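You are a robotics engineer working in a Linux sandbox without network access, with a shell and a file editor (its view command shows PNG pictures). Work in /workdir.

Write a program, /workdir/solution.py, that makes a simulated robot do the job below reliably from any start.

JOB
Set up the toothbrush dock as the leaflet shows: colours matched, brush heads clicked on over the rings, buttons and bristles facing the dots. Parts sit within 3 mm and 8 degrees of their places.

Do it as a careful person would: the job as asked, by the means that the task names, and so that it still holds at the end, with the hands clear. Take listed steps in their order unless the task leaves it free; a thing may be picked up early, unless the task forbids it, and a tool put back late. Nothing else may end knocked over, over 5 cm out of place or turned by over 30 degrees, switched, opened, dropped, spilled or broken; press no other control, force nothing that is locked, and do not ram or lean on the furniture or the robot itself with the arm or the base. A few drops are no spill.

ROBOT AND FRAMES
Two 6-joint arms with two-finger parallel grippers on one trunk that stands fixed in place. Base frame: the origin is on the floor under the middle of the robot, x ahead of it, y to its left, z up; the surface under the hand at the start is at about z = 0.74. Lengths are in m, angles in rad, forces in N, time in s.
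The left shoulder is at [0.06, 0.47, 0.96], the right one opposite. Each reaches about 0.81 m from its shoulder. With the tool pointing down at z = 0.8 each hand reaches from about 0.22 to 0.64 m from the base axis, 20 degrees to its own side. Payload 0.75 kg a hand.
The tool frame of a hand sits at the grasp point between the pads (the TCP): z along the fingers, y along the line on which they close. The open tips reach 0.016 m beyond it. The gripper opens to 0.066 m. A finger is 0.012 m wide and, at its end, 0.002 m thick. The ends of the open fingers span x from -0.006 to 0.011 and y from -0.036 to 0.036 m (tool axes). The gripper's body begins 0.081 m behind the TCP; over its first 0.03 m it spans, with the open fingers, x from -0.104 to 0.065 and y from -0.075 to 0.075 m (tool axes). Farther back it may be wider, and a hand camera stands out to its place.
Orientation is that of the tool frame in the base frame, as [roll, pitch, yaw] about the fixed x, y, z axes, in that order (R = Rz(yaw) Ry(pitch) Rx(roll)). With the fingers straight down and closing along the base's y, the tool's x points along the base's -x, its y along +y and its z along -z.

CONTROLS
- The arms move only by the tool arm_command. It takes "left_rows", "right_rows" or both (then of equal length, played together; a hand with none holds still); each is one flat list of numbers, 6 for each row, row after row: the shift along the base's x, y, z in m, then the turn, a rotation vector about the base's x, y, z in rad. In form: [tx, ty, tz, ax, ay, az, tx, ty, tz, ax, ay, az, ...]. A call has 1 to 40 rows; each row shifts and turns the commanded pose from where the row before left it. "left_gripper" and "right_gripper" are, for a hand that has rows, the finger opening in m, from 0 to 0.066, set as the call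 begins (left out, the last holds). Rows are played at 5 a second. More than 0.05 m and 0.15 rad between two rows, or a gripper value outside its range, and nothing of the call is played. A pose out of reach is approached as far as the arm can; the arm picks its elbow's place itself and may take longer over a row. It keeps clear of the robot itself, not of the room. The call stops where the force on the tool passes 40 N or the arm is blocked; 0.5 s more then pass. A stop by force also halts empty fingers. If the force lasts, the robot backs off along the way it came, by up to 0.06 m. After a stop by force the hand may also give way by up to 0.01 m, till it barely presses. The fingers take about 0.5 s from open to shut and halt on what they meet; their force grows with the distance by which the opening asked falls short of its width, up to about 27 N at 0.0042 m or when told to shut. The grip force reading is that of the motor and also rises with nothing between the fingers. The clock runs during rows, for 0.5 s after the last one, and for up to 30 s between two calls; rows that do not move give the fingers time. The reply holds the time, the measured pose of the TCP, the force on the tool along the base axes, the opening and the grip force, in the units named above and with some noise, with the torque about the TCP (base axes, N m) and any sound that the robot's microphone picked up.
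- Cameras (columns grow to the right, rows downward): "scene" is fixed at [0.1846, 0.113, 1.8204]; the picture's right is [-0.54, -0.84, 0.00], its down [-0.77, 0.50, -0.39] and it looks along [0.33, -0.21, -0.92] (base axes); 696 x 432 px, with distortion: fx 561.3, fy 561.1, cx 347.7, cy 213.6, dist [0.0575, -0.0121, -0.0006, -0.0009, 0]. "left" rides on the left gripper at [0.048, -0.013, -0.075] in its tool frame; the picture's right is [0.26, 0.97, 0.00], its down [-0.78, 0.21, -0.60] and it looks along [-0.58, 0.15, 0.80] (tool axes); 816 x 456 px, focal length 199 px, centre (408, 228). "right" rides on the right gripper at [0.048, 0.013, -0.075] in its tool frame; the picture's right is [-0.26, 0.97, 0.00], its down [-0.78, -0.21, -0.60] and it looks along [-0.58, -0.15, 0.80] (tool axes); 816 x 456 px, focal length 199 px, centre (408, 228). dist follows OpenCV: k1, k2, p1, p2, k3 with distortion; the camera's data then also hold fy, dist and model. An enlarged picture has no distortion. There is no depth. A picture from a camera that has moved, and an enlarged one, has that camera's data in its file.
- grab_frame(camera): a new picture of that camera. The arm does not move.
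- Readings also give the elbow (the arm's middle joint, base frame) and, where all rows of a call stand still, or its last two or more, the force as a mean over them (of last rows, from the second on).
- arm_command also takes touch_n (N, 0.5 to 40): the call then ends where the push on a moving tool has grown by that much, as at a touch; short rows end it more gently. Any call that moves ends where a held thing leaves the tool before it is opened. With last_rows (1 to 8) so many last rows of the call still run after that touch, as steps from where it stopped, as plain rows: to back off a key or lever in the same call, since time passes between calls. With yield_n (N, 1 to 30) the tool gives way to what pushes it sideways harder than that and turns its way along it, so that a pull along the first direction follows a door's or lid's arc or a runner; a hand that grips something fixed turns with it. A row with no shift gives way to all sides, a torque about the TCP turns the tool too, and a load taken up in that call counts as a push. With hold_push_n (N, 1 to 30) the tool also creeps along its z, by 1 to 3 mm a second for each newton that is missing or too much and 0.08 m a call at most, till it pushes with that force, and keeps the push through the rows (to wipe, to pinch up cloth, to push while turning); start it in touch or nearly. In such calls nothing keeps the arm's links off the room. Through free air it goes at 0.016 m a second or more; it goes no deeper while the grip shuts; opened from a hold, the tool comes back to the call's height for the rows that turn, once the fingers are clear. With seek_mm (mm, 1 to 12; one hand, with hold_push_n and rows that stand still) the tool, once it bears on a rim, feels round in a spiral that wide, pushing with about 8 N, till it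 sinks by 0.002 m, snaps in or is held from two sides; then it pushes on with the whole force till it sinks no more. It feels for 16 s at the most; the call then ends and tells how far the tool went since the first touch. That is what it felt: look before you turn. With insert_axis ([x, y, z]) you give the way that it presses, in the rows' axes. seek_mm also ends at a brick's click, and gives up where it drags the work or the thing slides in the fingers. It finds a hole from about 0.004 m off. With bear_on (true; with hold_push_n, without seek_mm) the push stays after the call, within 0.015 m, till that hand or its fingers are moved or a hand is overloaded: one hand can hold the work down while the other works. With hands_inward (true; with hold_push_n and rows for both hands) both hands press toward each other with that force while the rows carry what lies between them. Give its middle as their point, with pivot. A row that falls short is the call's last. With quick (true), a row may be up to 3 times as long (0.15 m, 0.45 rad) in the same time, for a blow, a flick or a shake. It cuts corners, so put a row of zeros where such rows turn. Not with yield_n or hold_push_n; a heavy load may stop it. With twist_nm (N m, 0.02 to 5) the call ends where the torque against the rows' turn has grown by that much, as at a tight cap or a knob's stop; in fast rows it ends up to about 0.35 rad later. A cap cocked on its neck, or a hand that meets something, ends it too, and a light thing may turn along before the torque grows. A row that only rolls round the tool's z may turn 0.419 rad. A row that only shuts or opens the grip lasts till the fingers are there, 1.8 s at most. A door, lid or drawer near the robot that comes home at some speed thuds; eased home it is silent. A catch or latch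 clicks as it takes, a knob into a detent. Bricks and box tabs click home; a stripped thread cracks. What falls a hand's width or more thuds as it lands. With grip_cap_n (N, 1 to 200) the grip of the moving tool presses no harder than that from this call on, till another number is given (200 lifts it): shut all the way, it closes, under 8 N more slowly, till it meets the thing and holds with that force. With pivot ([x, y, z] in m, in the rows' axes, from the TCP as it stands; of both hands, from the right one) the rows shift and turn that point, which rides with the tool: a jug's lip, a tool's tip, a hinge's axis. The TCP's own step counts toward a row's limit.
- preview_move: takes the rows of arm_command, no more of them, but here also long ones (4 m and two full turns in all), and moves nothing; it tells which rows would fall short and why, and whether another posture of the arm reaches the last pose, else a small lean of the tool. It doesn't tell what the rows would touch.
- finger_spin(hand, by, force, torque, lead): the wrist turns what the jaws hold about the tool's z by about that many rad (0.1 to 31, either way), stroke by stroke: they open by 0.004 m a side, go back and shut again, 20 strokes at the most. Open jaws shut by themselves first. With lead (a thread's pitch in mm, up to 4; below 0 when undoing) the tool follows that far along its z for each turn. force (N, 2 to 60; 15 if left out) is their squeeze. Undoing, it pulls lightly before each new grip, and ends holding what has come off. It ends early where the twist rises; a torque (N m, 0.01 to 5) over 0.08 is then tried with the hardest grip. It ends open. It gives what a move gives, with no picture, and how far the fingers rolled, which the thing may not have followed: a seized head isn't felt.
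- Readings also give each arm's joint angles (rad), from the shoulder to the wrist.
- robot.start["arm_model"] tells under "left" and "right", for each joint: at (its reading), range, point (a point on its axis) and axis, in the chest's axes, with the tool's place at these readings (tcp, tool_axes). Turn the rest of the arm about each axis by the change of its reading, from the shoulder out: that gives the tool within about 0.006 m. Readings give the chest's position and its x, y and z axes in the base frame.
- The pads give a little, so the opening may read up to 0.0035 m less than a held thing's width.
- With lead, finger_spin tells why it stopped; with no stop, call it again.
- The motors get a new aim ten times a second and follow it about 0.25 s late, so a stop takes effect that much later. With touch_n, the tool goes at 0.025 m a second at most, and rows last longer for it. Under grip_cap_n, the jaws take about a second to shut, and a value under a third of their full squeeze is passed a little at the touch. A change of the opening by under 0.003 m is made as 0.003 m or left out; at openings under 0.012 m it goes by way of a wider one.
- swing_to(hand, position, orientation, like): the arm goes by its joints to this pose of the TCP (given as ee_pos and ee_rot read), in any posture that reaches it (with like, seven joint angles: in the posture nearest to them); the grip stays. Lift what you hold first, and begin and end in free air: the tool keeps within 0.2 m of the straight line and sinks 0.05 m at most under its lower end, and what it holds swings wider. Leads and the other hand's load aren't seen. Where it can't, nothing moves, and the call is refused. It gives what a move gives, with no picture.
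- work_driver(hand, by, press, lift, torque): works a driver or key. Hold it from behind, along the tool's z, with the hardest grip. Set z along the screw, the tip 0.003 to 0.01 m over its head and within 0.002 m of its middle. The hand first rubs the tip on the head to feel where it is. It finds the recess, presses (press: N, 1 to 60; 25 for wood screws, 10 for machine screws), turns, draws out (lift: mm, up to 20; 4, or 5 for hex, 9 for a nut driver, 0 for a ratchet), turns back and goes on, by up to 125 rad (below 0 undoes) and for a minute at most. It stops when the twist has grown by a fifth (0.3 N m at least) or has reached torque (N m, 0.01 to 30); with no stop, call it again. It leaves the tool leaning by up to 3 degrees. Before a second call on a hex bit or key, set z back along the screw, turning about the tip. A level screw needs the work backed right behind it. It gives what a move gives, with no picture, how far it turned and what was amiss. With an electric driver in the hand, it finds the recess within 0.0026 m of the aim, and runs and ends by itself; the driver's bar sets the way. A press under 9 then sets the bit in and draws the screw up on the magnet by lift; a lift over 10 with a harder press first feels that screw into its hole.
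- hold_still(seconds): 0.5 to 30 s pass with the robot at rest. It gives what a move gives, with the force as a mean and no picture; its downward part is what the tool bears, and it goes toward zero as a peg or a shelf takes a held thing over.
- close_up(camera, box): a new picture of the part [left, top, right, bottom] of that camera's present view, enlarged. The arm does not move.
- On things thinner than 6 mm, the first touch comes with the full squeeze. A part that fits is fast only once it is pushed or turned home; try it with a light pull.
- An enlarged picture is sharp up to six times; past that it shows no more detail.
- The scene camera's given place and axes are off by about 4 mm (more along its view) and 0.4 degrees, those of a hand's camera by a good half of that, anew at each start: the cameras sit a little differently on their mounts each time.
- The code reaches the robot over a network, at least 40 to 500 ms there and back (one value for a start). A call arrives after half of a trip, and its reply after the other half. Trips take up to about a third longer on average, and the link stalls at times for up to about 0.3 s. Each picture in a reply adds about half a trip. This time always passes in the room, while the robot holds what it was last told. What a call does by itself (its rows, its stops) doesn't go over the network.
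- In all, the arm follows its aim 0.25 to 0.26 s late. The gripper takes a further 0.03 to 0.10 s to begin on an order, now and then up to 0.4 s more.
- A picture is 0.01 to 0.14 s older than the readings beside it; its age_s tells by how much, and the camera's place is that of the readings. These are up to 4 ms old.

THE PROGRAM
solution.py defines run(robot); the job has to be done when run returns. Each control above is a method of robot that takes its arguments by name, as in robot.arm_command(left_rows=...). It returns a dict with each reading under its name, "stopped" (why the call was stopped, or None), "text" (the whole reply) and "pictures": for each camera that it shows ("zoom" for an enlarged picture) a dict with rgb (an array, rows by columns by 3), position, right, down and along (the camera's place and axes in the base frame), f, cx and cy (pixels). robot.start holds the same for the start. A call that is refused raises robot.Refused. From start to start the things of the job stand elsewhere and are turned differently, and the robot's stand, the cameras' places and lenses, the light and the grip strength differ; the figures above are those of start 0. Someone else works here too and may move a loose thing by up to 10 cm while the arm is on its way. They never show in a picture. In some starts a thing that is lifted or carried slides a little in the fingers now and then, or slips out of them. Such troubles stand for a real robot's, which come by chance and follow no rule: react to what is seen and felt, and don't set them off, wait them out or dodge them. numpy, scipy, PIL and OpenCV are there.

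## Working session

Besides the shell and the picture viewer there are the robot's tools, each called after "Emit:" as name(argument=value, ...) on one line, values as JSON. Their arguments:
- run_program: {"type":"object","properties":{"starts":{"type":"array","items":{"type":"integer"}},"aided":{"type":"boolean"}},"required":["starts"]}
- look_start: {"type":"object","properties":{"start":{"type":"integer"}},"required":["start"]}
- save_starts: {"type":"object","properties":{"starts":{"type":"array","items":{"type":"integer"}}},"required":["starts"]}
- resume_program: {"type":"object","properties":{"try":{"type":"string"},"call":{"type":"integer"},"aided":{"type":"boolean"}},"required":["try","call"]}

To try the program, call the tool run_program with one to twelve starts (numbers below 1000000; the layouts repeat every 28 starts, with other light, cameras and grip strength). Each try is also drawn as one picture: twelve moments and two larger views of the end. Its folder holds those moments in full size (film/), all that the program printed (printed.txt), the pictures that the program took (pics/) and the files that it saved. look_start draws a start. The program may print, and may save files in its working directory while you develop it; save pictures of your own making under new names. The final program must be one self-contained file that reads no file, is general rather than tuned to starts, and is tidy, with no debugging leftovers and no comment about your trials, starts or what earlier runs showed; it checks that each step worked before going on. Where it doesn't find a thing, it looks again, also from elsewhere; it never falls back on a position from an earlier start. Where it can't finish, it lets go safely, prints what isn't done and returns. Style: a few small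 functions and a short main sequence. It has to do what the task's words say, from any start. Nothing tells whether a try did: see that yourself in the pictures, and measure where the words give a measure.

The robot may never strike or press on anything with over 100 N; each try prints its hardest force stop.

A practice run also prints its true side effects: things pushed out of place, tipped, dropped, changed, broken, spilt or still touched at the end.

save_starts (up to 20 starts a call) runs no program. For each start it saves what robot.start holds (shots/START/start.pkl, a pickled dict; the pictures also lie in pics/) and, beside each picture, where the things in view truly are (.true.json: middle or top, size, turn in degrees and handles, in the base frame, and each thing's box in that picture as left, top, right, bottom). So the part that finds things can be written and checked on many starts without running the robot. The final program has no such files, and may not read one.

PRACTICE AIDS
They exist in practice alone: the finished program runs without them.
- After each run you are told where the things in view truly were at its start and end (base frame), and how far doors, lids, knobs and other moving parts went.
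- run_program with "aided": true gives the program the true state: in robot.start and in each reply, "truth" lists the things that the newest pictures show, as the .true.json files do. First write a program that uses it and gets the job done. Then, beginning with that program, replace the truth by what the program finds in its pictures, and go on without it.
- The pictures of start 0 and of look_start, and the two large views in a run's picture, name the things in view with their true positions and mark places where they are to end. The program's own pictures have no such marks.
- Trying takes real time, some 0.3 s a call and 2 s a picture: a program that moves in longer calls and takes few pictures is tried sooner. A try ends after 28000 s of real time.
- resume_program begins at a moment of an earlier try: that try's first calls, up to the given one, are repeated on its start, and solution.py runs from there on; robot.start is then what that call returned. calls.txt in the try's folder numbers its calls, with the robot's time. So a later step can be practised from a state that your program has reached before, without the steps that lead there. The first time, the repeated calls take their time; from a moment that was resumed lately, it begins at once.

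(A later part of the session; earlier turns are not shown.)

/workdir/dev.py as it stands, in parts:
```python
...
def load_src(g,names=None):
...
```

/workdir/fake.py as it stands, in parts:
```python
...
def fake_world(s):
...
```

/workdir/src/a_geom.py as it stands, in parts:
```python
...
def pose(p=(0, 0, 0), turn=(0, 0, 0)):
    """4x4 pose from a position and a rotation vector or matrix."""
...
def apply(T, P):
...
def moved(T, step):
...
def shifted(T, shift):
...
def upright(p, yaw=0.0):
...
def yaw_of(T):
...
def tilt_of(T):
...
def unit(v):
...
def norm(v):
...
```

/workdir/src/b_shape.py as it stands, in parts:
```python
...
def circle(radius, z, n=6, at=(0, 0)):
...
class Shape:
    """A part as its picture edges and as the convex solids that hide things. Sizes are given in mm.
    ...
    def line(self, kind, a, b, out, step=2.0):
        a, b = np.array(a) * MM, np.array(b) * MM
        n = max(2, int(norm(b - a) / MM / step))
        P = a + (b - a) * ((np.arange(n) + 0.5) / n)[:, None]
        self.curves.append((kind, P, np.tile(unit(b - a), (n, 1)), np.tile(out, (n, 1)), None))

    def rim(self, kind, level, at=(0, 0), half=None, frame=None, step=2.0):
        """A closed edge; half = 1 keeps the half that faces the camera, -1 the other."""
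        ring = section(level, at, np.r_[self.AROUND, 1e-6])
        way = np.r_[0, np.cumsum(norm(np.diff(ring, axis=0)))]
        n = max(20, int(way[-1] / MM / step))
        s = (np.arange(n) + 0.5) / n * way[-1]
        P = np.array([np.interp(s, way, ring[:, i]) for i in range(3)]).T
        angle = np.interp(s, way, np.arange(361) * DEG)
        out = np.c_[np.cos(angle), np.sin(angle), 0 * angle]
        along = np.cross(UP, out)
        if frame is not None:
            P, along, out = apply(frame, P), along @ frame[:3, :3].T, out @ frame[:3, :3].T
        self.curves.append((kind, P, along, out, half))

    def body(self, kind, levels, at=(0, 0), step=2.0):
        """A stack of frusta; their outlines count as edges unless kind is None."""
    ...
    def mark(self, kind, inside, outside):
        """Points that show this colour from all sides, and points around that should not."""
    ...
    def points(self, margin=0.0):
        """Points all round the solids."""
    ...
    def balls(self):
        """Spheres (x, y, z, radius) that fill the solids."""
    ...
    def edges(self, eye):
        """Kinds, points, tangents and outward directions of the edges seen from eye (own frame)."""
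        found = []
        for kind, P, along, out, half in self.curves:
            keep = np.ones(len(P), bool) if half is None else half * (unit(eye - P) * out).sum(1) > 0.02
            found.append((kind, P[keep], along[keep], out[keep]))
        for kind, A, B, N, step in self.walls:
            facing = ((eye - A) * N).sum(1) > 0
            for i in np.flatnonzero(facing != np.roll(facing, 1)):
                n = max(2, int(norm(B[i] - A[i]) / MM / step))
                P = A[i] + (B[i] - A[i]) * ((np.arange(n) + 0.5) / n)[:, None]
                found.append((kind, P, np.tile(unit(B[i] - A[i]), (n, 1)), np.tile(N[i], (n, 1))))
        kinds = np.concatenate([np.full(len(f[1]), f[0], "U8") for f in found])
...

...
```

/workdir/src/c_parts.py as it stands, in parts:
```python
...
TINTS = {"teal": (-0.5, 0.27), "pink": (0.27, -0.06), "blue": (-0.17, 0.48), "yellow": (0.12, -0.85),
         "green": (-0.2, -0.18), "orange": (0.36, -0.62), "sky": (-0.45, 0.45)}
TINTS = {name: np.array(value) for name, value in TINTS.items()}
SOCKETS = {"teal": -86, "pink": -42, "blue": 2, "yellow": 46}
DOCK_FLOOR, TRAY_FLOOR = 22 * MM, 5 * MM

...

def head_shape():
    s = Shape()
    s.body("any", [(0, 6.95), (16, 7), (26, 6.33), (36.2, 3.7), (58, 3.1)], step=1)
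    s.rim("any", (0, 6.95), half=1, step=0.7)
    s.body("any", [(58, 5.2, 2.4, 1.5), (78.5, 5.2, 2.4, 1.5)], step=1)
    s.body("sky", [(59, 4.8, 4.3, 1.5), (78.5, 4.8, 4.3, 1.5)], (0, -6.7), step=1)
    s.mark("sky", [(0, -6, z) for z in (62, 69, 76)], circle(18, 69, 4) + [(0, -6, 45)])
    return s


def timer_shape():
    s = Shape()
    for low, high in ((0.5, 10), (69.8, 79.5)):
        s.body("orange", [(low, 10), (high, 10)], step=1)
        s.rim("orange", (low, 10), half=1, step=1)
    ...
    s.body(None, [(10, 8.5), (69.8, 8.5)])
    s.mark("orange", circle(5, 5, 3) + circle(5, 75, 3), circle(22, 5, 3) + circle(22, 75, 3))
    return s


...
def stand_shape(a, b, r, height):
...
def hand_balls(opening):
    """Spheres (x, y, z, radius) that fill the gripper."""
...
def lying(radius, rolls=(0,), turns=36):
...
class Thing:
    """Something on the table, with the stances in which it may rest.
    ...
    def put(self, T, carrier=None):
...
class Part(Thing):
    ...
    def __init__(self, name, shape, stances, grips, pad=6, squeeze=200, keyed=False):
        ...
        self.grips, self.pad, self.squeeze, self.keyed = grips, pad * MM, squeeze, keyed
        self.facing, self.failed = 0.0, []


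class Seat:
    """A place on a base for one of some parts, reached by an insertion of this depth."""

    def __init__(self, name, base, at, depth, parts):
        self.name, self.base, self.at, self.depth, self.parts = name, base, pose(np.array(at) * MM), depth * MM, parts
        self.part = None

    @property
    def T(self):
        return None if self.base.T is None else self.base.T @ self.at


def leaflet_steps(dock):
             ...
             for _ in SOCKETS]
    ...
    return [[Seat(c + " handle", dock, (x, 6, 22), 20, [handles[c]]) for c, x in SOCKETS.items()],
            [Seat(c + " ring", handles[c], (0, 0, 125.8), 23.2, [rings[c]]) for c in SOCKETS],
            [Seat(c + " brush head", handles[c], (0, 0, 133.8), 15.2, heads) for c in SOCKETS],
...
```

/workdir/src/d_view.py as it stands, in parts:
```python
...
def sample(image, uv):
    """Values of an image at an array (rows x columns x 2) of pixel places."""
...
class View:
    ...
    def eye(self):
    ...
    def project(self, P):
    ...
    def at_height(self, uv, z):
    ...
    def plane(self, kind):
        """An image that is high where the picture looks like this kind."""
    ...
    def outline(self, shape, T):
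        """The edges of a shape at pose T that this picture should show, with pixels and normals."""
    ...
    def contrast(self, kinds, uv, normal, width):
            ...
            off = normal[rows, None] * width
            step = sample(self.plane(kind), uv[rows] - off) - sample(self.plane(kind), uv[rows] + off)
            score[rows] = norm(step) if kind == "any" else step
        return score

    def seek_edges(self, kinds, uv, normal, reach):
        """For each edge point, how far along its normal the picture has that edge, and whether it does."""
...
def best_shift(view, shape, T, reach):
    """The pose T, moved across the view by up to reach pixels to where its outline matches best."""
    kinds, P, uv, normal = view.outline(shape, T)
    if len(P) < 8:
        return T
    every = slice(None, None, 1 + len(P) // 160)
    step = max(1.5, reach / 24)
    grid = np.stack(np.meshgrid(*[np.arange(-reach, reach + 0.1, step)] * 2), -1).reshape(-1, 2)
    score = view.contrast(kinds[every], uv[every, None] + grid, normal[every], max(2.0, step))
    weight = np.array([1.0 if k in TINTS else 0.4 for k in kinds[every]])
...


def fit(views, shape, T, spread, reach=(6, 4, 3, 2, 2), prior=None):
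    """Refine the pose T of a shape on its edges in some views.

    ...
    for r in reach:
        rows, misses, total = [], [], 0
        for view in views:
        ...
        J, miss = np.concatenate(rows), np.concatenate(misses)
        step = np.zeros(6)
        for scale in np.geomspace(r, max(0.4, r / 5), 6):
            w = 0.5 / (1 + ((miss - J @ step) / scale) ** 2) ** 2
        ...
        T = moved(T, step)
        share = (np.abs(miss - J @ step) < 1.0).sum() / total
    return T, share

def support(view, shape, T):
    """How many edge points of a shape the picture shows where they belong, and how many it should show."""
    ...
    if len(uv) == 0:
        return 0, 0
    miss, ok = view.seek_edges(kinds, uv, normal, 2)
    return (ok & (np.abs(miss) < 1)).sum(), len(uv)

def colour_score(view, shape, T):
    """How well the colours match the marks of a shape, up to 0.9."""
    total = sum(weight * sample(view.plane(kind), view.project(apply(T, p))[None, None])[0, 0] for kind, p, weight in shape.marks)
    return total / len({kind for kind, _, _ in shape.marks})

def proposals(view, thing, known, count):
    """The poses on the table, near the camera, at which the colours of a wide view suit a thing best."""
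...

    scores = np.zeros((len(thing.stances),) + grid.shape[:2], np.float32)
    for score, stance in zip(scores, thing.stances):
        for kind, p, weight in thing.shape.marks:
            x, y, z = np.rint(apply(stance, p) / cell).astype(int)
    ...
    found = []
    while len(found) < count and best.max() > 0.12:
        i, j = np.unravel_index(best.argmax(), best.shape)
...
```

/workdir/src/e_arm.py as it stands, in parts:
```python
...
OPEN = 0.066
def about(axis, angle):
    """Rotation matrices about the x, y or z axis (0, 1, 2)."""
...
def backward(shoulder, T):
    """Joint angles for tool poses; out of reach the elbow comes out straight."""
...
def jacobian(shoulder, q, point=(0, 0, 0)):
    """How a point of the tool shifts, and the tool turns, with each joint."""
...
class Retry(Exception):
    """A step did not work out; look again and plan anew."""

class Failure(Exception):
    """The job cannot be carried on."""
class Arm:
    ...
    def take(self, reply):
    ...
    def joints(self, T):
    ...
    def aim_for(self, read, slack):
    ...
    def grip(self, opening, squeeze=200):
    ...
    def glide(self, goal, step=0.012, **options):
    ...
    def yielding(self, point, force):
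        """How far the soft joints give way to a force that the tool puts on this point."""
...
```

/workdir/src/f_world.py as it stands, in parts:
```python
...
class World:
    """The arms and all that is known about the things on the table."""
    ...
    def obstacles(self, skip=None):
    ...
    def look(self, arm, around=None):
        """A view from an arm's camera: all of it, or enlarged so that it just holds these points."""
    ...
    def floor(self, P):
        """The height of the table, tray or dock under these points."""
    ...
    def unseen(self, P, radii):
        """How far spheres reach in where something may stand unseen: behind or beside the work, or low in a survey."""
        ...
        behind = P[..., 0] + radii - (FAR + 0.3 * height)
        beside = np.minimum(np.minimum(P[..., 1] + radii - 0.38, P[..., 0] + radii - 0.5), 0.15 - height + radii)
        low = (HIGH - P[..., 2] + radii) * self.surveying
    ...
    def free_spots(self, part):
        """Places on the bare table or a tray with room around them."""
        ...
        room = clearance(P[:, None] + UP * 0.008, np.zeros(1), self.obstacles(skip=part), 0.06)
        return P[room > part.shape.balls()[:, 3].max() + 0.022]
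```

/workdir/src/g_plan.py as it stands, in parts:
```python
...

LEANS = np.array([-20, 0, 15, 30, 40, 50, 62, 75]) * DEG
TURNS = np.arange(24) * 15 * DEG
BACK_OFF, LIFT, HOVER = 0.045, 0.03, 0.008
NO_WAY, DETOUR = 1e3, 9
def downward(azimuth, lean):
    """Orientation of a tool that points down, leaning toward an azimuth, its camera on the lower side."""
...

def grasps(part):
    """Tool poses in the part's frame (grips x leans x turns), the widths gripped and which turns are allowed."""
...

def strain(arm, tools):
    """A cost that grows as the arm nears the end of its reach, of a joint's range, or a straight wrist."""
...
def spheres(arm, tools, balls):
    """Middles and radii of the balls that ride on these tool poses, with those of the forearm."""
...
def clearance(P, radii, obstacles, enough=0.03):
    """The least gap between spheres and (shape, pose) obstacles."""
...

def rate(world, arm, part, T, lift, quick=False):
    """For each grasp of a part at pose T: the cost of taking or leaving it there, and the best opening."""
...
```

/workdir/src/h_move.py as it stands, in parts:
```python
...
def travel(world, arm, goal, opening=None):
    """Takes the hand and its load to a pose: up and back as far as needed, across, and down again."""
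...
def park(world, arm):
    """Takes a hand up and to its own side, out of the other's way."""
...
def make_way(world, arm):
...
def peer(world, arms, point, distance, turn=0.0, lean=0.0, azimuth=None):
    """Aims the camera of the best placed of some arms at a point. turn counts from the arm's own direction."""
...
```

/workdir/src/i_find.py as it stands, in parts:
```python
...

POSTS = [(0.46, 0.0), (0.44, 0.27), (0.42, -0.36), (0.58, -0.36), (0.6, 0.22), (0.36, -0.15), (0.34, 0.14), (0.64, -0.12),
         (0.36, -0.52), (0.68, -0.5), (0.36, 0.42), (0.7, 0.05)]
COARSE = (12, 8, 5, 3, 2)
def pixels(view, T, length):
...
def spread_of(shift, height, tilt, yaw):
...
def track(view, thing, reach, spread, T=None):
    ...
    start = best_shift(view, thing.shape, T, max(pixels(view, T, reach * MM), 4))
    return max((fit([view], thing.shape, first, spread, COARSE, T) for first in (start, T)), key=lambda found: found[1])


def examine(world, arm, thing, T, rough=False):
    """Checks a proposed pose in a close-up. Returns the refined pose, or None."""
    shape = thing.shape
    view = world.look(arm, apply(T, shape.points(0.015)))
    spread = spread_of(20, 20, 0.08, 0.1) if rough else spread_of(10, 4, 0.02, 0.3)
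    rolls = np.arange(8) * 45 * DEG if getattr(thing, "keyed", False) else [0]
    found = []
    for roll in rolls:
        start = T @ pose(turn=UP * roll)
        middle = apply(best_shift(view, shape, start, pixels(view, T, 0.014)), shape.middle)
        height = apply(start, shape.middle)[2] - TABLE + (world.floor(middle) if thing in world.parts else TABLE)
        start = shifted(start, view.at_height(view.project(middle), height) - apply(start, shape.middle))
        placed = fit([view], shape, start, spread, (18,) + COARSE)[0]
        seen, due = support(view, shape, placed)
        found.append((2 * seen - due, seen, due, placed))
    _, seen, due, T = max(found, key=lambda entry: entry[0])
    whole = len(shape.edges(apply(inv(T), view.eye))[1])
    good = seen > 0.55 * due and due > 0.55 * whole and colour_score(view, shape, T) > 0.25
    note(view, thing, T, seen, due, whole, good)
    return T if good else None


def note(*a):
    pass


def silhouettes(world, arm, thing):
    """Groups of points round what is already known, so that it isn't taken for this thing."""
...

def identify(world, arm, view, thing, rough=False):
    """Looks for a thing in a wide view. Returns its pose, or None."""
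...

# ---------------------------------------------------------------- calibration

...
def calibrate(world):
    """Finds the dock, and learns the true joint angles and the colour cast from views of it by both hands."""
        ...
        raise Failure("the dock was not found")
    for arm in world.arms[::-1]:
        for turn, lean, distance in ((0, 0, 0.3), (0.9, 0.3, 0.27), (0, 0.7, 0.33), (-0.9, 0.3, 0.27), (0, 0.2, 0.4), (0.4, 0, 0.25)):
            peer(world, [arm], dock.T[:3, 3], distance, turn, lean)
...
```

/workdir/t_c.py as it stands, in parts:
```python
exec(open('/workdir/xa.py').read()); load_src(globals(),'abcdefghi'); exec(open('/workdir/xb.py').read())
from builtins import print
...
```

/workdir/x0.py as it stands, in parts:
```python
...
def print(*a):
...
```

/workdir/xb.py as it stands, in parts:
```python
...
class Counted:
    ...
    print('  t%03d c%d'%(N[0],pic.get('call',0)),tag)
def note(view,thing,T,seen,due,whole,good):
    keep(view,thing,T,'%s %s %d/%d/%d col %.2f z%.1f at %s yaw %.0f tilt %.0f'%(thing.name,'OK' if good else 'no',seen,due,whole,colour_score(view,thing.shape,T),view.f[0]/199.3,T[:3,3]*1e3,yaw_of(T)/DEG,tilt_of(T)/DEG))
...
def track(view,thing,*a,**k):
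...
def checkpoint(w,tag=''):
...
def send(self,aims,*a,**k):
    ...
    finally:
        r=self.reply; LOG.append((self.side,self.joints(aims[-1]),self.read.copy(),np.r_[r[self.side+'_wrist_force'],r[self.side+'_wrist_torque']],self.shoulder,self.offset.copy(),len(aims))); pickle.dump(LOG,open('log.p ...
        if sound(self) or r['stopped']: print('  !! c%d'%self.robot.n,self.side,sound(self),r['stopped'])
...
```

View /workdir/v/a.png

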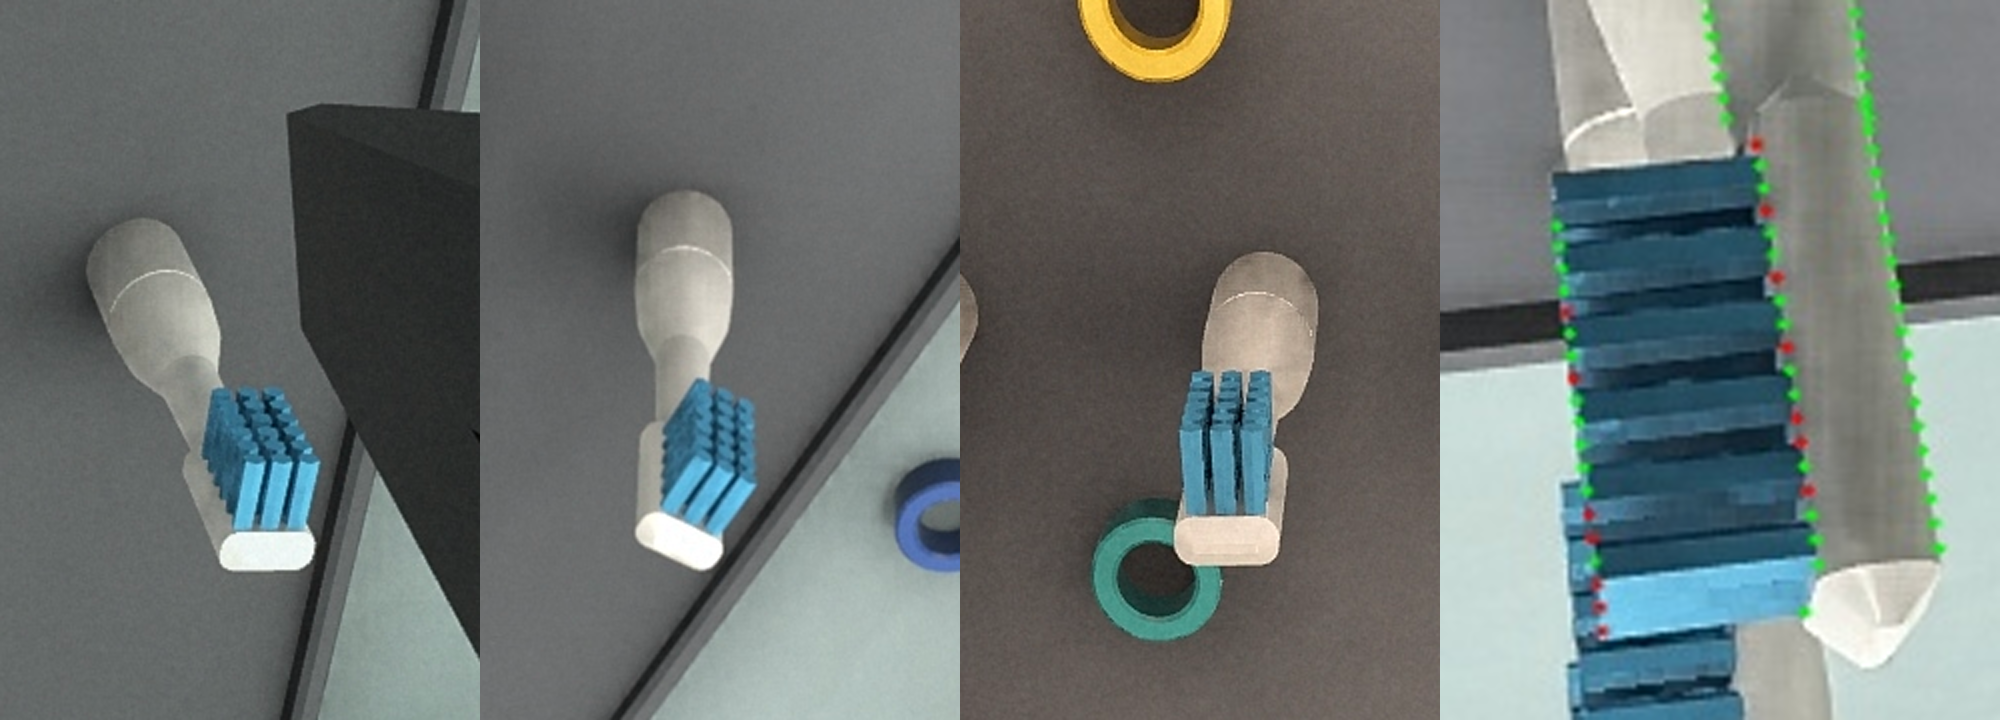

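```bash
cd /workdir && python3 - <<'E'
p='src/b_shape.py'; s=open(p).read()
s=s.replace('''    def rim(self, kind, level, at=(0, 0), half=None, frame=None, step=2.0):
        """A closed edge; half = 1 keeps the half that faces the camera, -1 the other."""''','''    def rim(self, kind, level, at=(0, 0), end=0, frame=None, step=2.0):
        """A closed edge; at a top or bottom end (1, -1) it only counts where it is part of the outline."""''')
s=s.replace("self.curves.append((kind, P, along, out, half))","self.curves.append((kind, P, along, out, end))")
s=s.replace("np.tile(out, (n, 1)), None))","np.tile(out, (n, 1)), 0))")
s=s.replace('''        for kind, P, along, out, half in self.curves:
            keep = np.ones(len(P), bool) if half is None else half * (unit(eye - P) * out).sum(1) > 0.02
            found.append((kind, P[keep], along[keep], out[keep]))
''','''        for kind, P, along, out, end in self.curves:
            keep = ((eye - P) * out).sum(1) * (eye - P)[:, 2] * end <= 0
            found.append((kind, P[keep], along[keep], out[keep] + end * UP))
''')
open(p,'w').write(s)
p='src/c_parts.py'; s=open(p).read()
s=s.replace("half=-1","end=1").replace("half=1","end=-1")
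a=s.index('def head_shape'); b=s.index('def timer_shape')
s=s[:a]+'''def head_shape():
    s = Shape()
    s.body("any", [(0, 6.95), (16, 7), (26, 6.33), (36.2, 3.7), (58, 3.1)], step=1)
    s.rim("any", (0, 6.95), end=-1, step=0.7)
    s.body("any", [(58, 5.2, 2.4, 2), (78, 5.2, 2.4, 2)], step=1)
    s.rim("any", (78, 5.2, 2.4, 2), step=0.8)
    s.body("sky", [(58.5, 4.5, 4.3, 1), (77, 4.5, 4.3, 1)], (0, -6.7), step=1)
    s.rim("sky", (58.5, 4.5, 4.3, 1), (0, -6.7), end=-1, step=0.7)
    s.rim("sky", (77, 4.5, 4.3, 1), (0, -6.7), end=1, step=0.7)
    s.mark("sky", [(0, -6, z) for z in (62, 69, 75)], circle(18, 69, 4) + [(0, -6, 45)])
    return s


'''+s[b:]
s=s.replace('''circle(5, 5, 3) + circle(5, 75, 3), circle(22, 5, 3) + circle(22, 75, 3))''','''circle(5, 5, 3) + circle(5, 75, 3) + [(0, 0, 17), (0, 0, 23)],
           circle(22, 5, 3) + circle(22, 75, 3) + [(0, 0, 57), (0, 0, 63)])''')
s=s.replace('''    def __init__(self, name, base, at, depth, parts):
        self.name, self.base, self.at, self.depth, self.parts = name, base, pose(np.array(at) * MM), depth * MM, parts
        self.part = None
''','''    def __init__(self, name, base, at, depth, parts, entry=None):
        self.name, self.base, self.at, self.depth, self.parts = name, base, pose(np.array(at) * MM), depth * MM, parts
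        self.entry, self.part = (entry or depth) * MM, None
''').replace("23.2, [rings[c]])","23.2, [rings[c]], entry=8.5)")
s=s.replace('''reached by an insertion of this depth."""''','''reached by an insertion of this depth that gets tight at entry."""''')
s=s.replace("self.facing, self.failed = 0.0, []","self.failed = []")
s=s.replace('''DOCK_FLOOR,''','''STANDS = {"handle": (18, 16, 11, 12), "head": (1, 1, 1, 14)}
DOCK_FLOOR,''',1)
open(p,'w').write(s)

p='src/d_view.py'; s=open(p).read()
s=s.replace('''            step = sample(self.plane(kind), uv[rows] - off) - sample(self.plane(kind), uv[rows] + off)
            score[rows] = norm(step) if kind == "any" else step
''','''            step, change = (sample(self.plane(k), uv[rows] - off) - sample(self.plane(k), uv[rows] + off) for k in (kind, "any"))
            score[rows] = norm(change) if kind == "any" else step + (kind in TINTS) * np.clip(step, 0, 0.05) * 8 * norm(change)
''')
s=s.replace("def proposals(view, thing, known, count):","def proposals(view, shape, stances, known, count):").replace("thing.stances","stances").replace("thing.shape.marks","shape.marks")
s=s.replace("found.append((best[i, j], shifted(stances[scores[:, i, j].argmax()], grid[i, j] + UP * TABLE)))","found.append(shifted(stances[scores[:, i, j].argmax()], grid[i, j] + UP * TABLE))")
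s=s.replace("while len(found) < count and best.max() > 0.12:","while len(found) < count and best.max() > 0.14:")
s=s.replace("def fit(views, shape","def fit(view, shape").replace("in some views.","in a view.")
a=s.index("        rows, misses, total = [], [], 0"); b=s.index("        step = np.zeros(6)\n        for scale")
s=s[:a]+'''        kinds, P, uv, normal = view.outline(shape, T)
        if len(P) < 8:
            return T, 0.0
        miss, ok = view.seek_edges(kinds, uv, normal, r)
        slopes = [((view.project(apply(moved(T, d), P)) - uv) * normal).sum(1) for d in np.eye(6) * 1e-5]
        J, miss = np.array(slopes).T[ok] / 1e-5, miss[ok]
'''+s[b:]
s=s.replace("< 1.0).sum() / total","< 1.0).sum() / len(P)")
open(p,'w').write(s)

p='src/f_world.py'; s=open(p).read()
s=s.replace('''        beside = np.minimum(np.minimum(P[..., 1] + radii - 0.38,''','''        edge = max([tray.T[1, 3] + 0.13 for tray in self.trays if tray.T is not None] + [0.36])
        beside = np.minimum(np.minimum(P[..., 1] + radii - edge,''')
open(p,'w').write(s)

p='src/i_find.py'; s=open(p).read()
s=s.replace("fit([view],","fit(view,")
s=s.replace('''(0.46, 0.0), (0.44, 0.27), (0.42, -0.36), (0.58, -0.36), (0.6, 0.22), (0.36, -0.15), (0.34, 0.14), (0.64, -0.12),
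         (0.36, -0.52), (0.68, -0.5), (0.36, 0.42), (0.7, 0.05)]''','''(0.46, 0.0), (0.48, -0.36), (0.5, 0.26), (0.6, -0.36), (0.36, -0.2), (0.36, 0.16), (0.5, 0.48), (0.5, -0.16),
         (0.62, 0.2), (0.36, -0.5), (0.66, -0.14), (0.68, -0.5), (0.36, 0.44), (0.7, 0.05)]''')
a=s.index('def examine'); b=s.index('def note')
s=s[:a]+'''def examine(world, arm, thing, T, rough=False):
    """Checks a proposed pose in a close-up. Returns the refined pose, or None."""
    shape, is_part = thing.shape, thing in world.parts
    view = world.look(arm, apply(T, shape.points(0.015)))
    spread = spread_of(10, 4, 0.02, 0.3) if tilt_of(T) < 0.5 else spread_of(10, 4, 0.2, 0.2)
    found = []
    for roll in np.arange(8) * 45 * DEG if is_part and thing.keyed else [0]:
        start = T @ pose(turn=UP * roll)
        middle, seen_at = apply(start, shape.middle), apply(best_shift(view, shape, start, pixels(view, T, 0.014)), shape.middle)
        height = middle[2] + is_part * (world.floor(seen_at) - TABLE)
        start = shifted(start, view.at_height(view.project(seen_at), height) - middle)
        found.append(fit(view, shape, start, spread_of(20, 20, 0.08, 0.1) if rough else spread, (18,) + COARSE)[0])
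    T = max(found, key=lambda placed: support(view, shape, placed) @ [2, -1])
    seen, due = support(view, shape, T)
    whole = len(shape.edges(apply(inv(T), view.eye))[1])
    good = seen > 0.56 * due and seen > 0.47 * whole and colour_score(view, shape, T) > 0.15
    good = good and (thing.kind != "handle" or facing(view, thing, T) > 12)
    note(view, thing, T, seen, due, whole, good)
    return T if good else None


def facing(view, part, T):
    """By how many edge points a pose fits better than the same pose turned round."""
    return (support(view, part.shape, T) - support(view, part.shape, T @ pose(turn=UP * np.pi))) @ [2, -1]


'''+s[b:]
a=s.index('def identify'); b=s.index('# ---------------------------------------------------------------- calibration')
s=s[:a]+'''def identify(world, arm, view, thing, fallen=False, rough=False):
    """Looks for a thing in a wide view, standing and maybe lying. Returns its pose, or None."""
    known = silhouettes(world, arm, thing)
    for lies in (False, True)[:1 + fallen]:
        stances = [T for T in thing.stances if (tilt_of(T) > 0.5) == lies]
        for T in proposals(view, thing.shape, stances, known, 2) if stances else []:
            T = examine(world, arm, thing, T, rough)
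            twins = [other for other in world.things if other.kind == thing.kind and other is not thing]
            if T is not None and all(norm((other.T - T)[:3] @ np.r_[thing.shape.middle, 1]) > 0.012 for other in twins):
                return T
    return None


def search(world, things, near=None, arms=None, rough=False):
    """Looks from one place after another, then from other sides, until these things are found."""
    posts = [np.array([*post, TABLE]) for post in POSTS]
    if near is not None:
        near = np.array([*near[:2], TABLE])
        posts = sorted(posts + [near], key=lambda post: norm(post - near))
    rounds = [(post, turn, 0.3 - 0.04 * abs(turn)) for turn in (0, 0.9, -0.9) for post in posts]
    world.surveying = True
    for count, (post, turn, distance) in enumerate(rounds):
        if all(thing.T is not None for thing in things):
            break
        arm = peer(world, arms or world.arms, post, distance, turn)
        view = world.look(arm)
        for thing in things:
            if thing.T is None:
                thing.put(identify(world, arm, view, thing, near is not None or count > 3, rough))
    world.surveying = False
    return all(thing.T is not None for thing in things)


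def survey(world):
    """Finds the trays and all parts, and notes the holders and pegs in which they stand."""
    search(world, sorted(world.parts + world.trays, key=lambda thing: (thing.kind == "tray") + 2 * (thing.kind == "ring")))
    for tray in world.trays:
        if tray.T is not None:
            tray.put(upright((*tray.T[:2, 3], TABLE), yaw_of(tray.T)))
    for part in world.parts:
        if part.kind in STANDS and part.T is not None and tilt_of(part.T) < 0.2:
            world.stands.append(Thing(part.kind + " stand", stand_shape(*STANDS[part.kind])))
            world.stands[-1].put(part.T)


'''+s[b:]
s=s.replace('''    for arm in world.arms[::-1]:
        for turn''','''    world.surveying = True
    for arm in world.arms[::-1]:
        for turn''')
open(p,'w').write(s)
p='src/d_view.py'; s=open(p).read()
s=s.replace('''        return 0, 0
''','''        return np.zeros(2, int)
''').replace("    return (ok & (np.abs(miss) < 1)).sum(), len(uv)","    return np.array([(ok & (np.abs(miss) < 1)).sum(), len(uv)])")
open(p,'w').write(s)

p='src/g_plan.py'; s=open(p).read()
s=s.replace("LEANS = np.array([-20, 0, 15, 30, 40, 50, 62, 75]) * DEG","LEANS = np.array([-20, 0, 15, 30, 40, 50, 62, 75, 90]) * DEG")
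a=s.index('def grasps'); b=s.index('def strain')
s=s[:a]+'''class Grasps:
    """The ways to hold a part: tool poses in its frame (kinds x turns about its axis), with widths and costs.

    If the part is being held, the last kind is that hold."""

    def __init__(self, part):
        pad = np.array([3.5 * MM, 0, part.pad])
        kinds = []
        for height, width, turns in part.grips:
            for lean in LEANS:
                R = downward(0, lean)
                tips = (np.array([[-1.9, 0, 15.5], [8.1, 0, 15.5]]) * MM - pad) @ R[2]
                allowed = np.isin(np.arange(0, 360, 15), turns)
                kinds.append((pose(max(height * MM, 0.9 * MM - tips.min()) * UP - R @ pad, R), width * MM,
                              np.where(allowed, 1.5 * (lean < 10 * DEG), NO_WAY)))
        if isinstance(part.carrier, Arm):
            kinds.append((inv(part.place), part.carrier.width + 1.5 * MM, np.zeros(len(TURNS))))
        first, self.widths, self.costs = map(np.array, zip(*kinds))
        self.poses = np.array([pose(turn=UP * turn) for turn in TURNS]) @ first[:, None]
        for failed in part.failed:
            self.costs += 4 * (norm((self.poses - failed)[..., :3, :3].reshape(self.costs.shape + (9,))) < 0.6)


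'''+s[b:]
a=s.index('def rate(')
s=s[:a]+'''def rate(world, arm, part, grasps, T, lift, quick=False):
    """For each grasp of a part at pose T: the cost of taking or leaving it there, and the best opening."""
    G = grasps.poses
    tools = T @ G
    cost = np.max([strain(arm, x) for x in (tools, pose(UP * lift) @ tools, tools @ pose(-UP * BACK_OFF))], 0)
    cost[np.abs(tools[..., 2, 1]) > 0.15] = NO_WAY
    foot = np.einsum("...ji,...j->...i", G[..., :3, :3], -G[..., :3, 3]) - arm.mount[:3, 3]
    cost += (np.maximum(np.arctan2(foot[..., 0], foot[..., 2]) / DEG - 3, 0) / 5) ** 2
    cost += ((np.arccos(np.clip(-tools[..., 2, 2], -1, 1)) - 25 * DEG) / (30 * DEG)) ** 2
    opening = np.zeros(cost.shape)
    others = world.obstacles(skip=part)
    for width in () if quick else set(grasps.widths):
        ok = (cost < NO_WAY) & (grasps.widths == width)[:, None]
        if not ok.any():
            continue
        way_in = np.array([tools[ok] @ pose(-UP * d) for d in np.linspace(0, BACK_OFF, 5)])
        way_up = np.array([pose(UP * d) @ tools[ok] for d in np.linspace(0, lift, 3)])
        held = clearance(*spheres(arm, way_up, hand_balls(width)), others).min(0)
        openings = np.minimum(width + np.array([20, 13, 8]) * MM, OPEN)
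        gaps = []
        for wide in openings:
            P, radii = spheres(arm, way_in, hand_balls(wide))
            gaps.append(np.minimum(clearance(P, radii, others + [(part.shape, T)]).min(0), held))
        room = np.max(gaps, 0)
        low = (P[0, ..., 2] - radii).min(-1) < min(apply(T, part.shape.points())[:, 2].min(), TABLE + DOCK_FLOOR) - 0.5 * MM
        cost[ok] += NO_WAY * (low | (room < 1.5 * MM)) + (np.maximum(9 * MM - room, 0) / (3.5 * MM)) ** 2
        cost[ok] += (world.unseen(P, radii).max(0) / 0.012) ** 2
        opening[ok] = openings[np.argmax(gaps, 0)]
    return cost, opening


def push_cost(arm, tools):
    """Where a part is pressed on, the wrist should bear little of that."""
    q = backward(arm.shoulder, tools)
    forearm = (about(2, q[..., 0]) @ about(1, q[..., 1] + q[..., 2] - np.pi / 2))[..., 0]
    torque = np.cross(tools[..., :3, 2], UP)
    return (np.abs((torque * forearm).sum(-1)) / 0.5) ** 2 + (norm(torque) / 0.6) ** 2


def joined(take, leave):
    """The summed costs of all grasps, for each turn that the part makes between the two (turn x kind x turn)."""
    steps = np.arange(len(TURNS))
    return take + np.moveaxis(leave[..., (steps[:, None] + steps) % len(TURNS)], -2, 0)


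class Move:
    """The cheapest of some carries by one arm, to a seat or to a spot on the way."""

    def __init__(self, arm, part, seat, grasps, costs, take, leave):
        turn, kind, at = np.unravel_index(costs.argmin(), costs.shape)
        self.cost, self.arm, self.part, self.seat = costs.min(), arm, part, seat
        self.grasp, self.width, self.turn = grasps.poses[kind, at], grasps.widths[kind], pose(turn=UP * TURNS[turn])
        self.take_opening, self.leave_opening = take[kind, at], leave[kind, (at + turn) % len(TURNS)]

    @property
    def goal(self):
        return self.seat.T @ self.turn


def carries(world, seat, part):
    """Yields the best carries straight to the seat, then a list of those to free spots from which it can be reached."""
    grasps = Grasps(part)
    takes, leaves = {}, {}
    for arm in world.arms:
        if isinstance(part.carrier, Arm):
            cost = np.full(grasps.costs.shape, NO_WAY)
            cost[-1, 0] *= arm is not part.carrier
            takes[arm] = cost, cost
        else:
            cost, opening = rate(world, arm, part, grasps, part.T, LIFT)
            takes[arm] = cost + grasps.costs, opening
        cost, opening = rate(world, arm, part, grasps, shifted(seat.T, UP * 4 * MM), seat.depth + HOVER)
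        leaves[arm] = cost + (part.kind == "head") * push_cost(arm, seat.T @ grasps.poses), opening
    yield [Move(arm, part, seat, grasps, joined(takes[arm][0], leaves[arm][0])[:1 if part.keyed else None], takes[arm][1], leaves[arm][1])
           for arm in world.arms]

    def by_way_of(spot, quick):
        rests = {arm: rate(world, arm, part, grasps, spot.T, HOVER, quick) for arm in world.arms}
        onward = np.min([joined(leaves[arm][0] + grasps.costs, rests[arm][0]).min((1, 2)) for arm in world.arms], 0)
        onward = DETOUR + (onward[:, None, None] if part.keyed else onward.min())
        return min((Move(arm, part, spot, grasps, joined(takes[arm][0], rests[arm][0]) + onward, takes[arm][1], rests[arm][1])
                    for arm in world.arms), key=lambda move: move.cost)

    spots = sorted(world.free_spots(part), key=lambda spot: by_way_of(spot, True).cost)
    yield [by_way_of(spot, False) for spot in spots[:15:3]]


def plan(world, seat, parts):
    """The best carry of one of these parts toward a seat."""
    offers = [carries(world, seat, part) for part in parts]
    moves = [move for offer in offers for move in next(offer)]
    if min(move.cost for move in moves) > DETOUR + 3:
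        moves += [move for offer in offers for move in next(offer)]
    return min(moves, key=lambda move: move.cost)
'''
open(p,'w').write(s)

p='src/f_world.py'; s=open(p).read()
s=s.replace('''        return P[room > part.shape.balls()[:, 3].max() + 0.022]''','''        return [Seat("spot", None, p / MM, 4, [part]) for p in P[room > part.shape.balls()[:, 3].max() + 0.022]]''')
open(p,'w').write(s)
p='src/c_parts.py'; s=open(p).read()
s=s.replace('''        return None if self.base.T is None else self.base.T @ self.at''','''        return self.at if self.base is None else self.base.T @ self.at''')
open(p,'w').write(s)
E
cat > src/j_work.py <<'E'


# ---------------------------------------------------------------- picking and placing

def refind(world, arm, part, reach):
    """Measures a part again in a close-up before the fingers close on it."""
    expected = part.T
    view = world.look(arm, apply(expected, part.shape.points(reach * MM / 2)))
    spread = spread_of(4, 3, 0.02, 0.03) if tilt_of(expected) < 0.2 else spread_of(4, 3, 0.05, 0.05)
    T, share = track(view, part, reach, spread)
    if share < 0.45:
        raise Lost(part, expected)
    part.put(T, part.carrier)


def pick(world, move):
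    """Closes the fingers on a part and lifts it."""
    arm, part = move.arm, move.part
    make_way(world, arm)
    travel(world, arm, part.T @ move.grasp @ pose(-UP * BACK_OFF), move.take_opening)
    for reach, back in ((12, 0.02), (5, 0)):
        refind(world, arm, part, reach)
        arm.glide(part.T @ move.grasp @ pose(-UP * back), 0.008)
    refind(world, arm, part, 4)
    for _ in range(5):
        miss = gap(arm.T, part.T @ move.grasp)[:3]
        print("pick miss", miss * 1e3)
        if norm(miss) < 1.3 * MM:
            break
        arm.glide(shifted(arm.T, 0.7 * miss), 0.005, touching=miss[2] < -3 * MM)
    part.failed.append(move.grasp)
    if norm(miss) > 3 * MM:
        raise Retry("the fingers did not get round the " + part.name)
    arm.grip(0, part.squeeze)
    print("width", arm.width * 1e3, move.width * 1e3)
    if not -4.5 * MM < arm.width - move.width < 2 * MM:
        arm.grip(move.take_opening)
        raise Retry("the fingers did not close on the " + part.name)
    arm.load = part
    part.put(shifted(part.T, -arm.T[:3, 1] * apply(inv(arm.T) @ part.T, UP * move.grasp[2, 3])[1]), arm)
    arm.glide(shifted(arm.T, UP * LIFT), 0.006)
    check_load(arm, world.look(arm, apply(part.T, part.shape.points(6 * MM))))
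    part.failed.pop()


def check_load(arm, view):
    """Measures how the part now sits in the fingers."""
    part = arm.load
    for reach, spread in ((4, spread_of(3, 3, 0.04, 0.03)), (14, spread_of(10, 10, 0.2, 0.2))):
        T, share = track(view, part, reach, spread)
        if share > 0.55:
            return part.put(T, arm)
    raise Retry("the " + part.name + " is not seen in the fingers")


def offset(move):
    """Shift and turn of the carried part from its goal."""
    return gap(move.goal, move.part.T)


def sight(world, move):
    """Measures the carried part and its base in one picture."""
    arm, part, base = move.arm, move.part, move.seat.base
    around = apply(move.goal, np.r_[np.eye(3), -np.eye(3)] * (0.05 if base is world.dock else 0.025))
    view = world.look(arm, np.r_[apply(part.T, part.shape.points()), around])
    check_load(arm, view)
    if base is not None:
        T, share = track(view, base, 9, spread_of(4, 4, 0.015, 0.02))
        if share < 0.45:
            raise Lost(base, base.T)
        base.put(T, base.carrier)


def steer(move, height, aside=0, touching=False):
    """Brings the carried part to a height over its goal, and most of the way to it sideways."""
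    miss = UP * height + aside - offset(move)[:3]
    move.arm.glide(shifted(move.arm.T, miss * [0.7, 0.7, 1]), 0.005, touching=touching)
    print("  h %.1f" % (height * 1e3), offset(move) * 1e3, move.arm.reply[move.arm.side + "_wrist_force"])


def lower(move, start, aside):
    """Lowers the carried part in short steps until it bears on something. Returns its height over the goal."""
    entry = move.seat.entry
    heights = entry + 1.5 * MM - 3.2 * MM * np.arange(-8, 12)
    for height in heights[(heights < start - MM) & (heights > (-4.5 if move.seat.base else -12) * MM)]:
        steer(move, height, aside, touching=height < entry)
        if height < entry and offset(move)[2] > height + 3.5 * MM:
            break
    return offset(move)[2]


def insert(world, move):
    """Carries the part over its seat and lowers it in, feeling round where it catches on a rim."""
    arm, part, seat = move.arm, move.part, move.seat
    rests = 5.5 * MM if part.kind == "head" or seat.base is None else 2.5 * MM
    travel(world, arm, shifted(move.goal, UP * (seat.depth + 0.02)) @ inv(part.place))
    height = seat.depth + 0.006
    for attempt in range(9):
        sight(world, move)
        arm.glide(shifted(move.goal, UP * (height + 0.005)) @ inv(part.place), 0.006)
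        aside = 0.5 * MM * (attempt // 2) * np.array([np.cos(2.4 * attempt), np.sin(2.4 * attempt), 0])
        steer(move, height, aside)
        sight(world, move)
        lower(move, height, aside)
        sight(world, move)
        print("attempt", attempt, part.name, offset(move) * 1e3)
        if offset(move)[2] < rests:
            return
        height = max(offset(move)[2], seat.entry) + 0.005
        arm.glide(shifted(arm.T, UP * (height - offset(move)[2])), 0.005)
    raise Retry("the " + part.name + " does not go in")


def press(move):
    """Pushes a head home, straight and ever harder, until it snaps. Returns whether it did."""
    arm, part = move.arm, move.part
    q, bias = arm.joints(shifted(move.goal, UP * 3 * MM) @ inv(part.place)), np.zeros(6)
    for force in np.arange(4, 38, 3):
        arm.send([arm.aim_for(q - arm.offset, arm.yielding(part.T[:3, 3], -UP * force) + bias)] * 2)
        print("  F", force, offset(move) * 1e3, arm.reply[arm.side + "_wrist_force"])
        if "snap" in arm.reply["text"]:
            return True
        miss = gap(part.T, move.goal) * [1, 1, 0, 1, 1, 1]
        bias += 0.5 * np.linalg.solve(jacobian(arm.shoulder, arm.q, part.place[:3, 3]), miss)
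    return False


def let_go(arm, opening):
    """Eases off, opens the fingers and backs away along them."""
    arm.send([arm.aim_for(arm.read, 0)])
    arm.slack = np.zeros(6)
    part, T = arm.load, arm.load.T
    arm.grip(opening)
    arm.load = None
    part.put(T)
    arm.glide(arm.T @ pose(-UP * BACK_OFF), 0.008)


def place(world, move):
    """Seats the carried part, or stands it on a spot, and checks that it stays there."""
    arm, part, seat = move.arm, move.part, move.seat
    insert(world, move)
    if part.kind == "head" and seat.base is not None:
        press(move)
    let_go(arm, move.leave_opening)
    part.put(move.goal, seat.base)
    view = world.look(arm, np.r_[apply(part.T, part.shape.points(0.006)), apply(move.goal, np.r_[np.eye(3), -np.eye(3)] * 0.035)])
    if seat.base is not None:
        seat.base.put(track(view, seat.base, 6, spread_of(4, 4, 0.015, 0.02))[0], seat.base.carrier)
    T, share = track(view, part, 4, spread_of(3, 3, 0.03, 0.05))
    print("placed", part.name, seat.name, "%.2f" % share, gap(move.goal, T) * 1e3)
    if seat.base is None:
        part.put(T)
    else:
        seat.part = part


def fill(world, seat):
    """Gets a part into a seat, by way of a free spot if need be."""
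    for _ in range(8):
        if seat.part:
            return
        loose = [part for part in seat.parts if part.carrier is None]
        move = plan(world, seat, loose)
        print(">>", seat.name, move.arm.side, "%.1f" % move.cost, move.seat.name, move.grasp[:3, 3] * 1e3, "lean %.0f" % (np.arccos(-move.grasp[2, 2]) / DEG))
        if move.cost >= NO_WAY:
            raise Failure("no way to " + seat.name)
        pick(world, move)
        move = plan(world, seat, [move.part])
        print("  >", "%.1f" % move.cost, move.seat.name)
        if move.cost >= NO_WAY:
            raise Failure("no way to " + seat.name)
        place(world, move)
        for step in world.steps:
            for other in step:
                if other.part:
                    other.part.put(other.T, other.base)
E
python3 - <<'E'
p='/workdir/src/e_arm.py'; s=open(p).read()
s=s.replace('''class Failure(Exception):''','''class Lost(Retry):
    """A thing is not where it was."""

    def __init__(self, thing, T):
        super().__init__("the " + thing.name + " is not where it was")
        self.thing, self.near = thing, T[:3, 3]


class Failure(Exception):''')
open(p,'w').write(s)
E
cat > solution.py <<'E'
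exec(open('/workdir/xa.py').read()); load_src(globals()); exec(open('/workdir/xb.py').read())
def run(robot):
    w=World(Counted(robot)); t=time.time()
    calibrate(w); checkpoint(w,'calib %.0f'%(time.time()-t))
    survey(w); checkpoint(w,'survey %.0f'%(time.time()-t))
    for step in w.steps:
        for seat in sorted(step,key=lambda s:-norm(s.T[:3,3]-w.arms[1].shoulder)):
            fill(w,seat); checkpoint(w,seat.name+' %.0f'%(time.time()-t))
    for a in w.arms: park(w,a)
E
cat > t_plan.py <<'E'
exec(open('/workdir/xa.py').read()); load_src(globals()); exec(open('/workdir/xb.py').read())
from builtins import print
for s in map(int,sys.argv[1:]):
    w=fake_world(s); t=time.time(); out=[]
    for step in w.steps:
        for seat in sorted(step,key=lambda s:-norm(s.T[:3,3]-w.arms[1].shoulder)):
            o=''
            for k in range(3):
                m=plan(w,seat,[p for p in seat.parts if p.carrier is None]); o+='%s%.0f'%(m.arm.side[0],m.cost)
                if m.seat is seat or m.cost>=NO_WAY: m.part.put(seat.T,seat.base); seat.part=m.part; break
                m.part.put(m.goal)
            out.append(o)
        out.append('|')
    print(s,' '.join(out),'%.0fs'%(time.time()-t),flush=True)
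E
(python3 t_plan.py 27 7 > o1.txt 2>&1 &) ; python3 t_plan.py 1 21; cat o1.txt
```

```text
1 l9r0 l10r0 l10r0 l8 | r2 r2 r3 r2 | r2 r2 r2 r2 | r3 l1 | 42s
21 l0 l0 l0 l0 | l2 l6 r4 r3 | r11l2 r11l2 r11l2 r11l3 | r9l0 l10r1 | 38s
27 l0 l5 l2 l2 | r3 r2 r2 r3 | r2 r2 r2 r2 | l1 r0 | 15s
7 l9l0 l7 l9r0 l3 | r3 r2 r2 r3 | r2 r2 r2 r2 | r11l1 l3 | 37s
```

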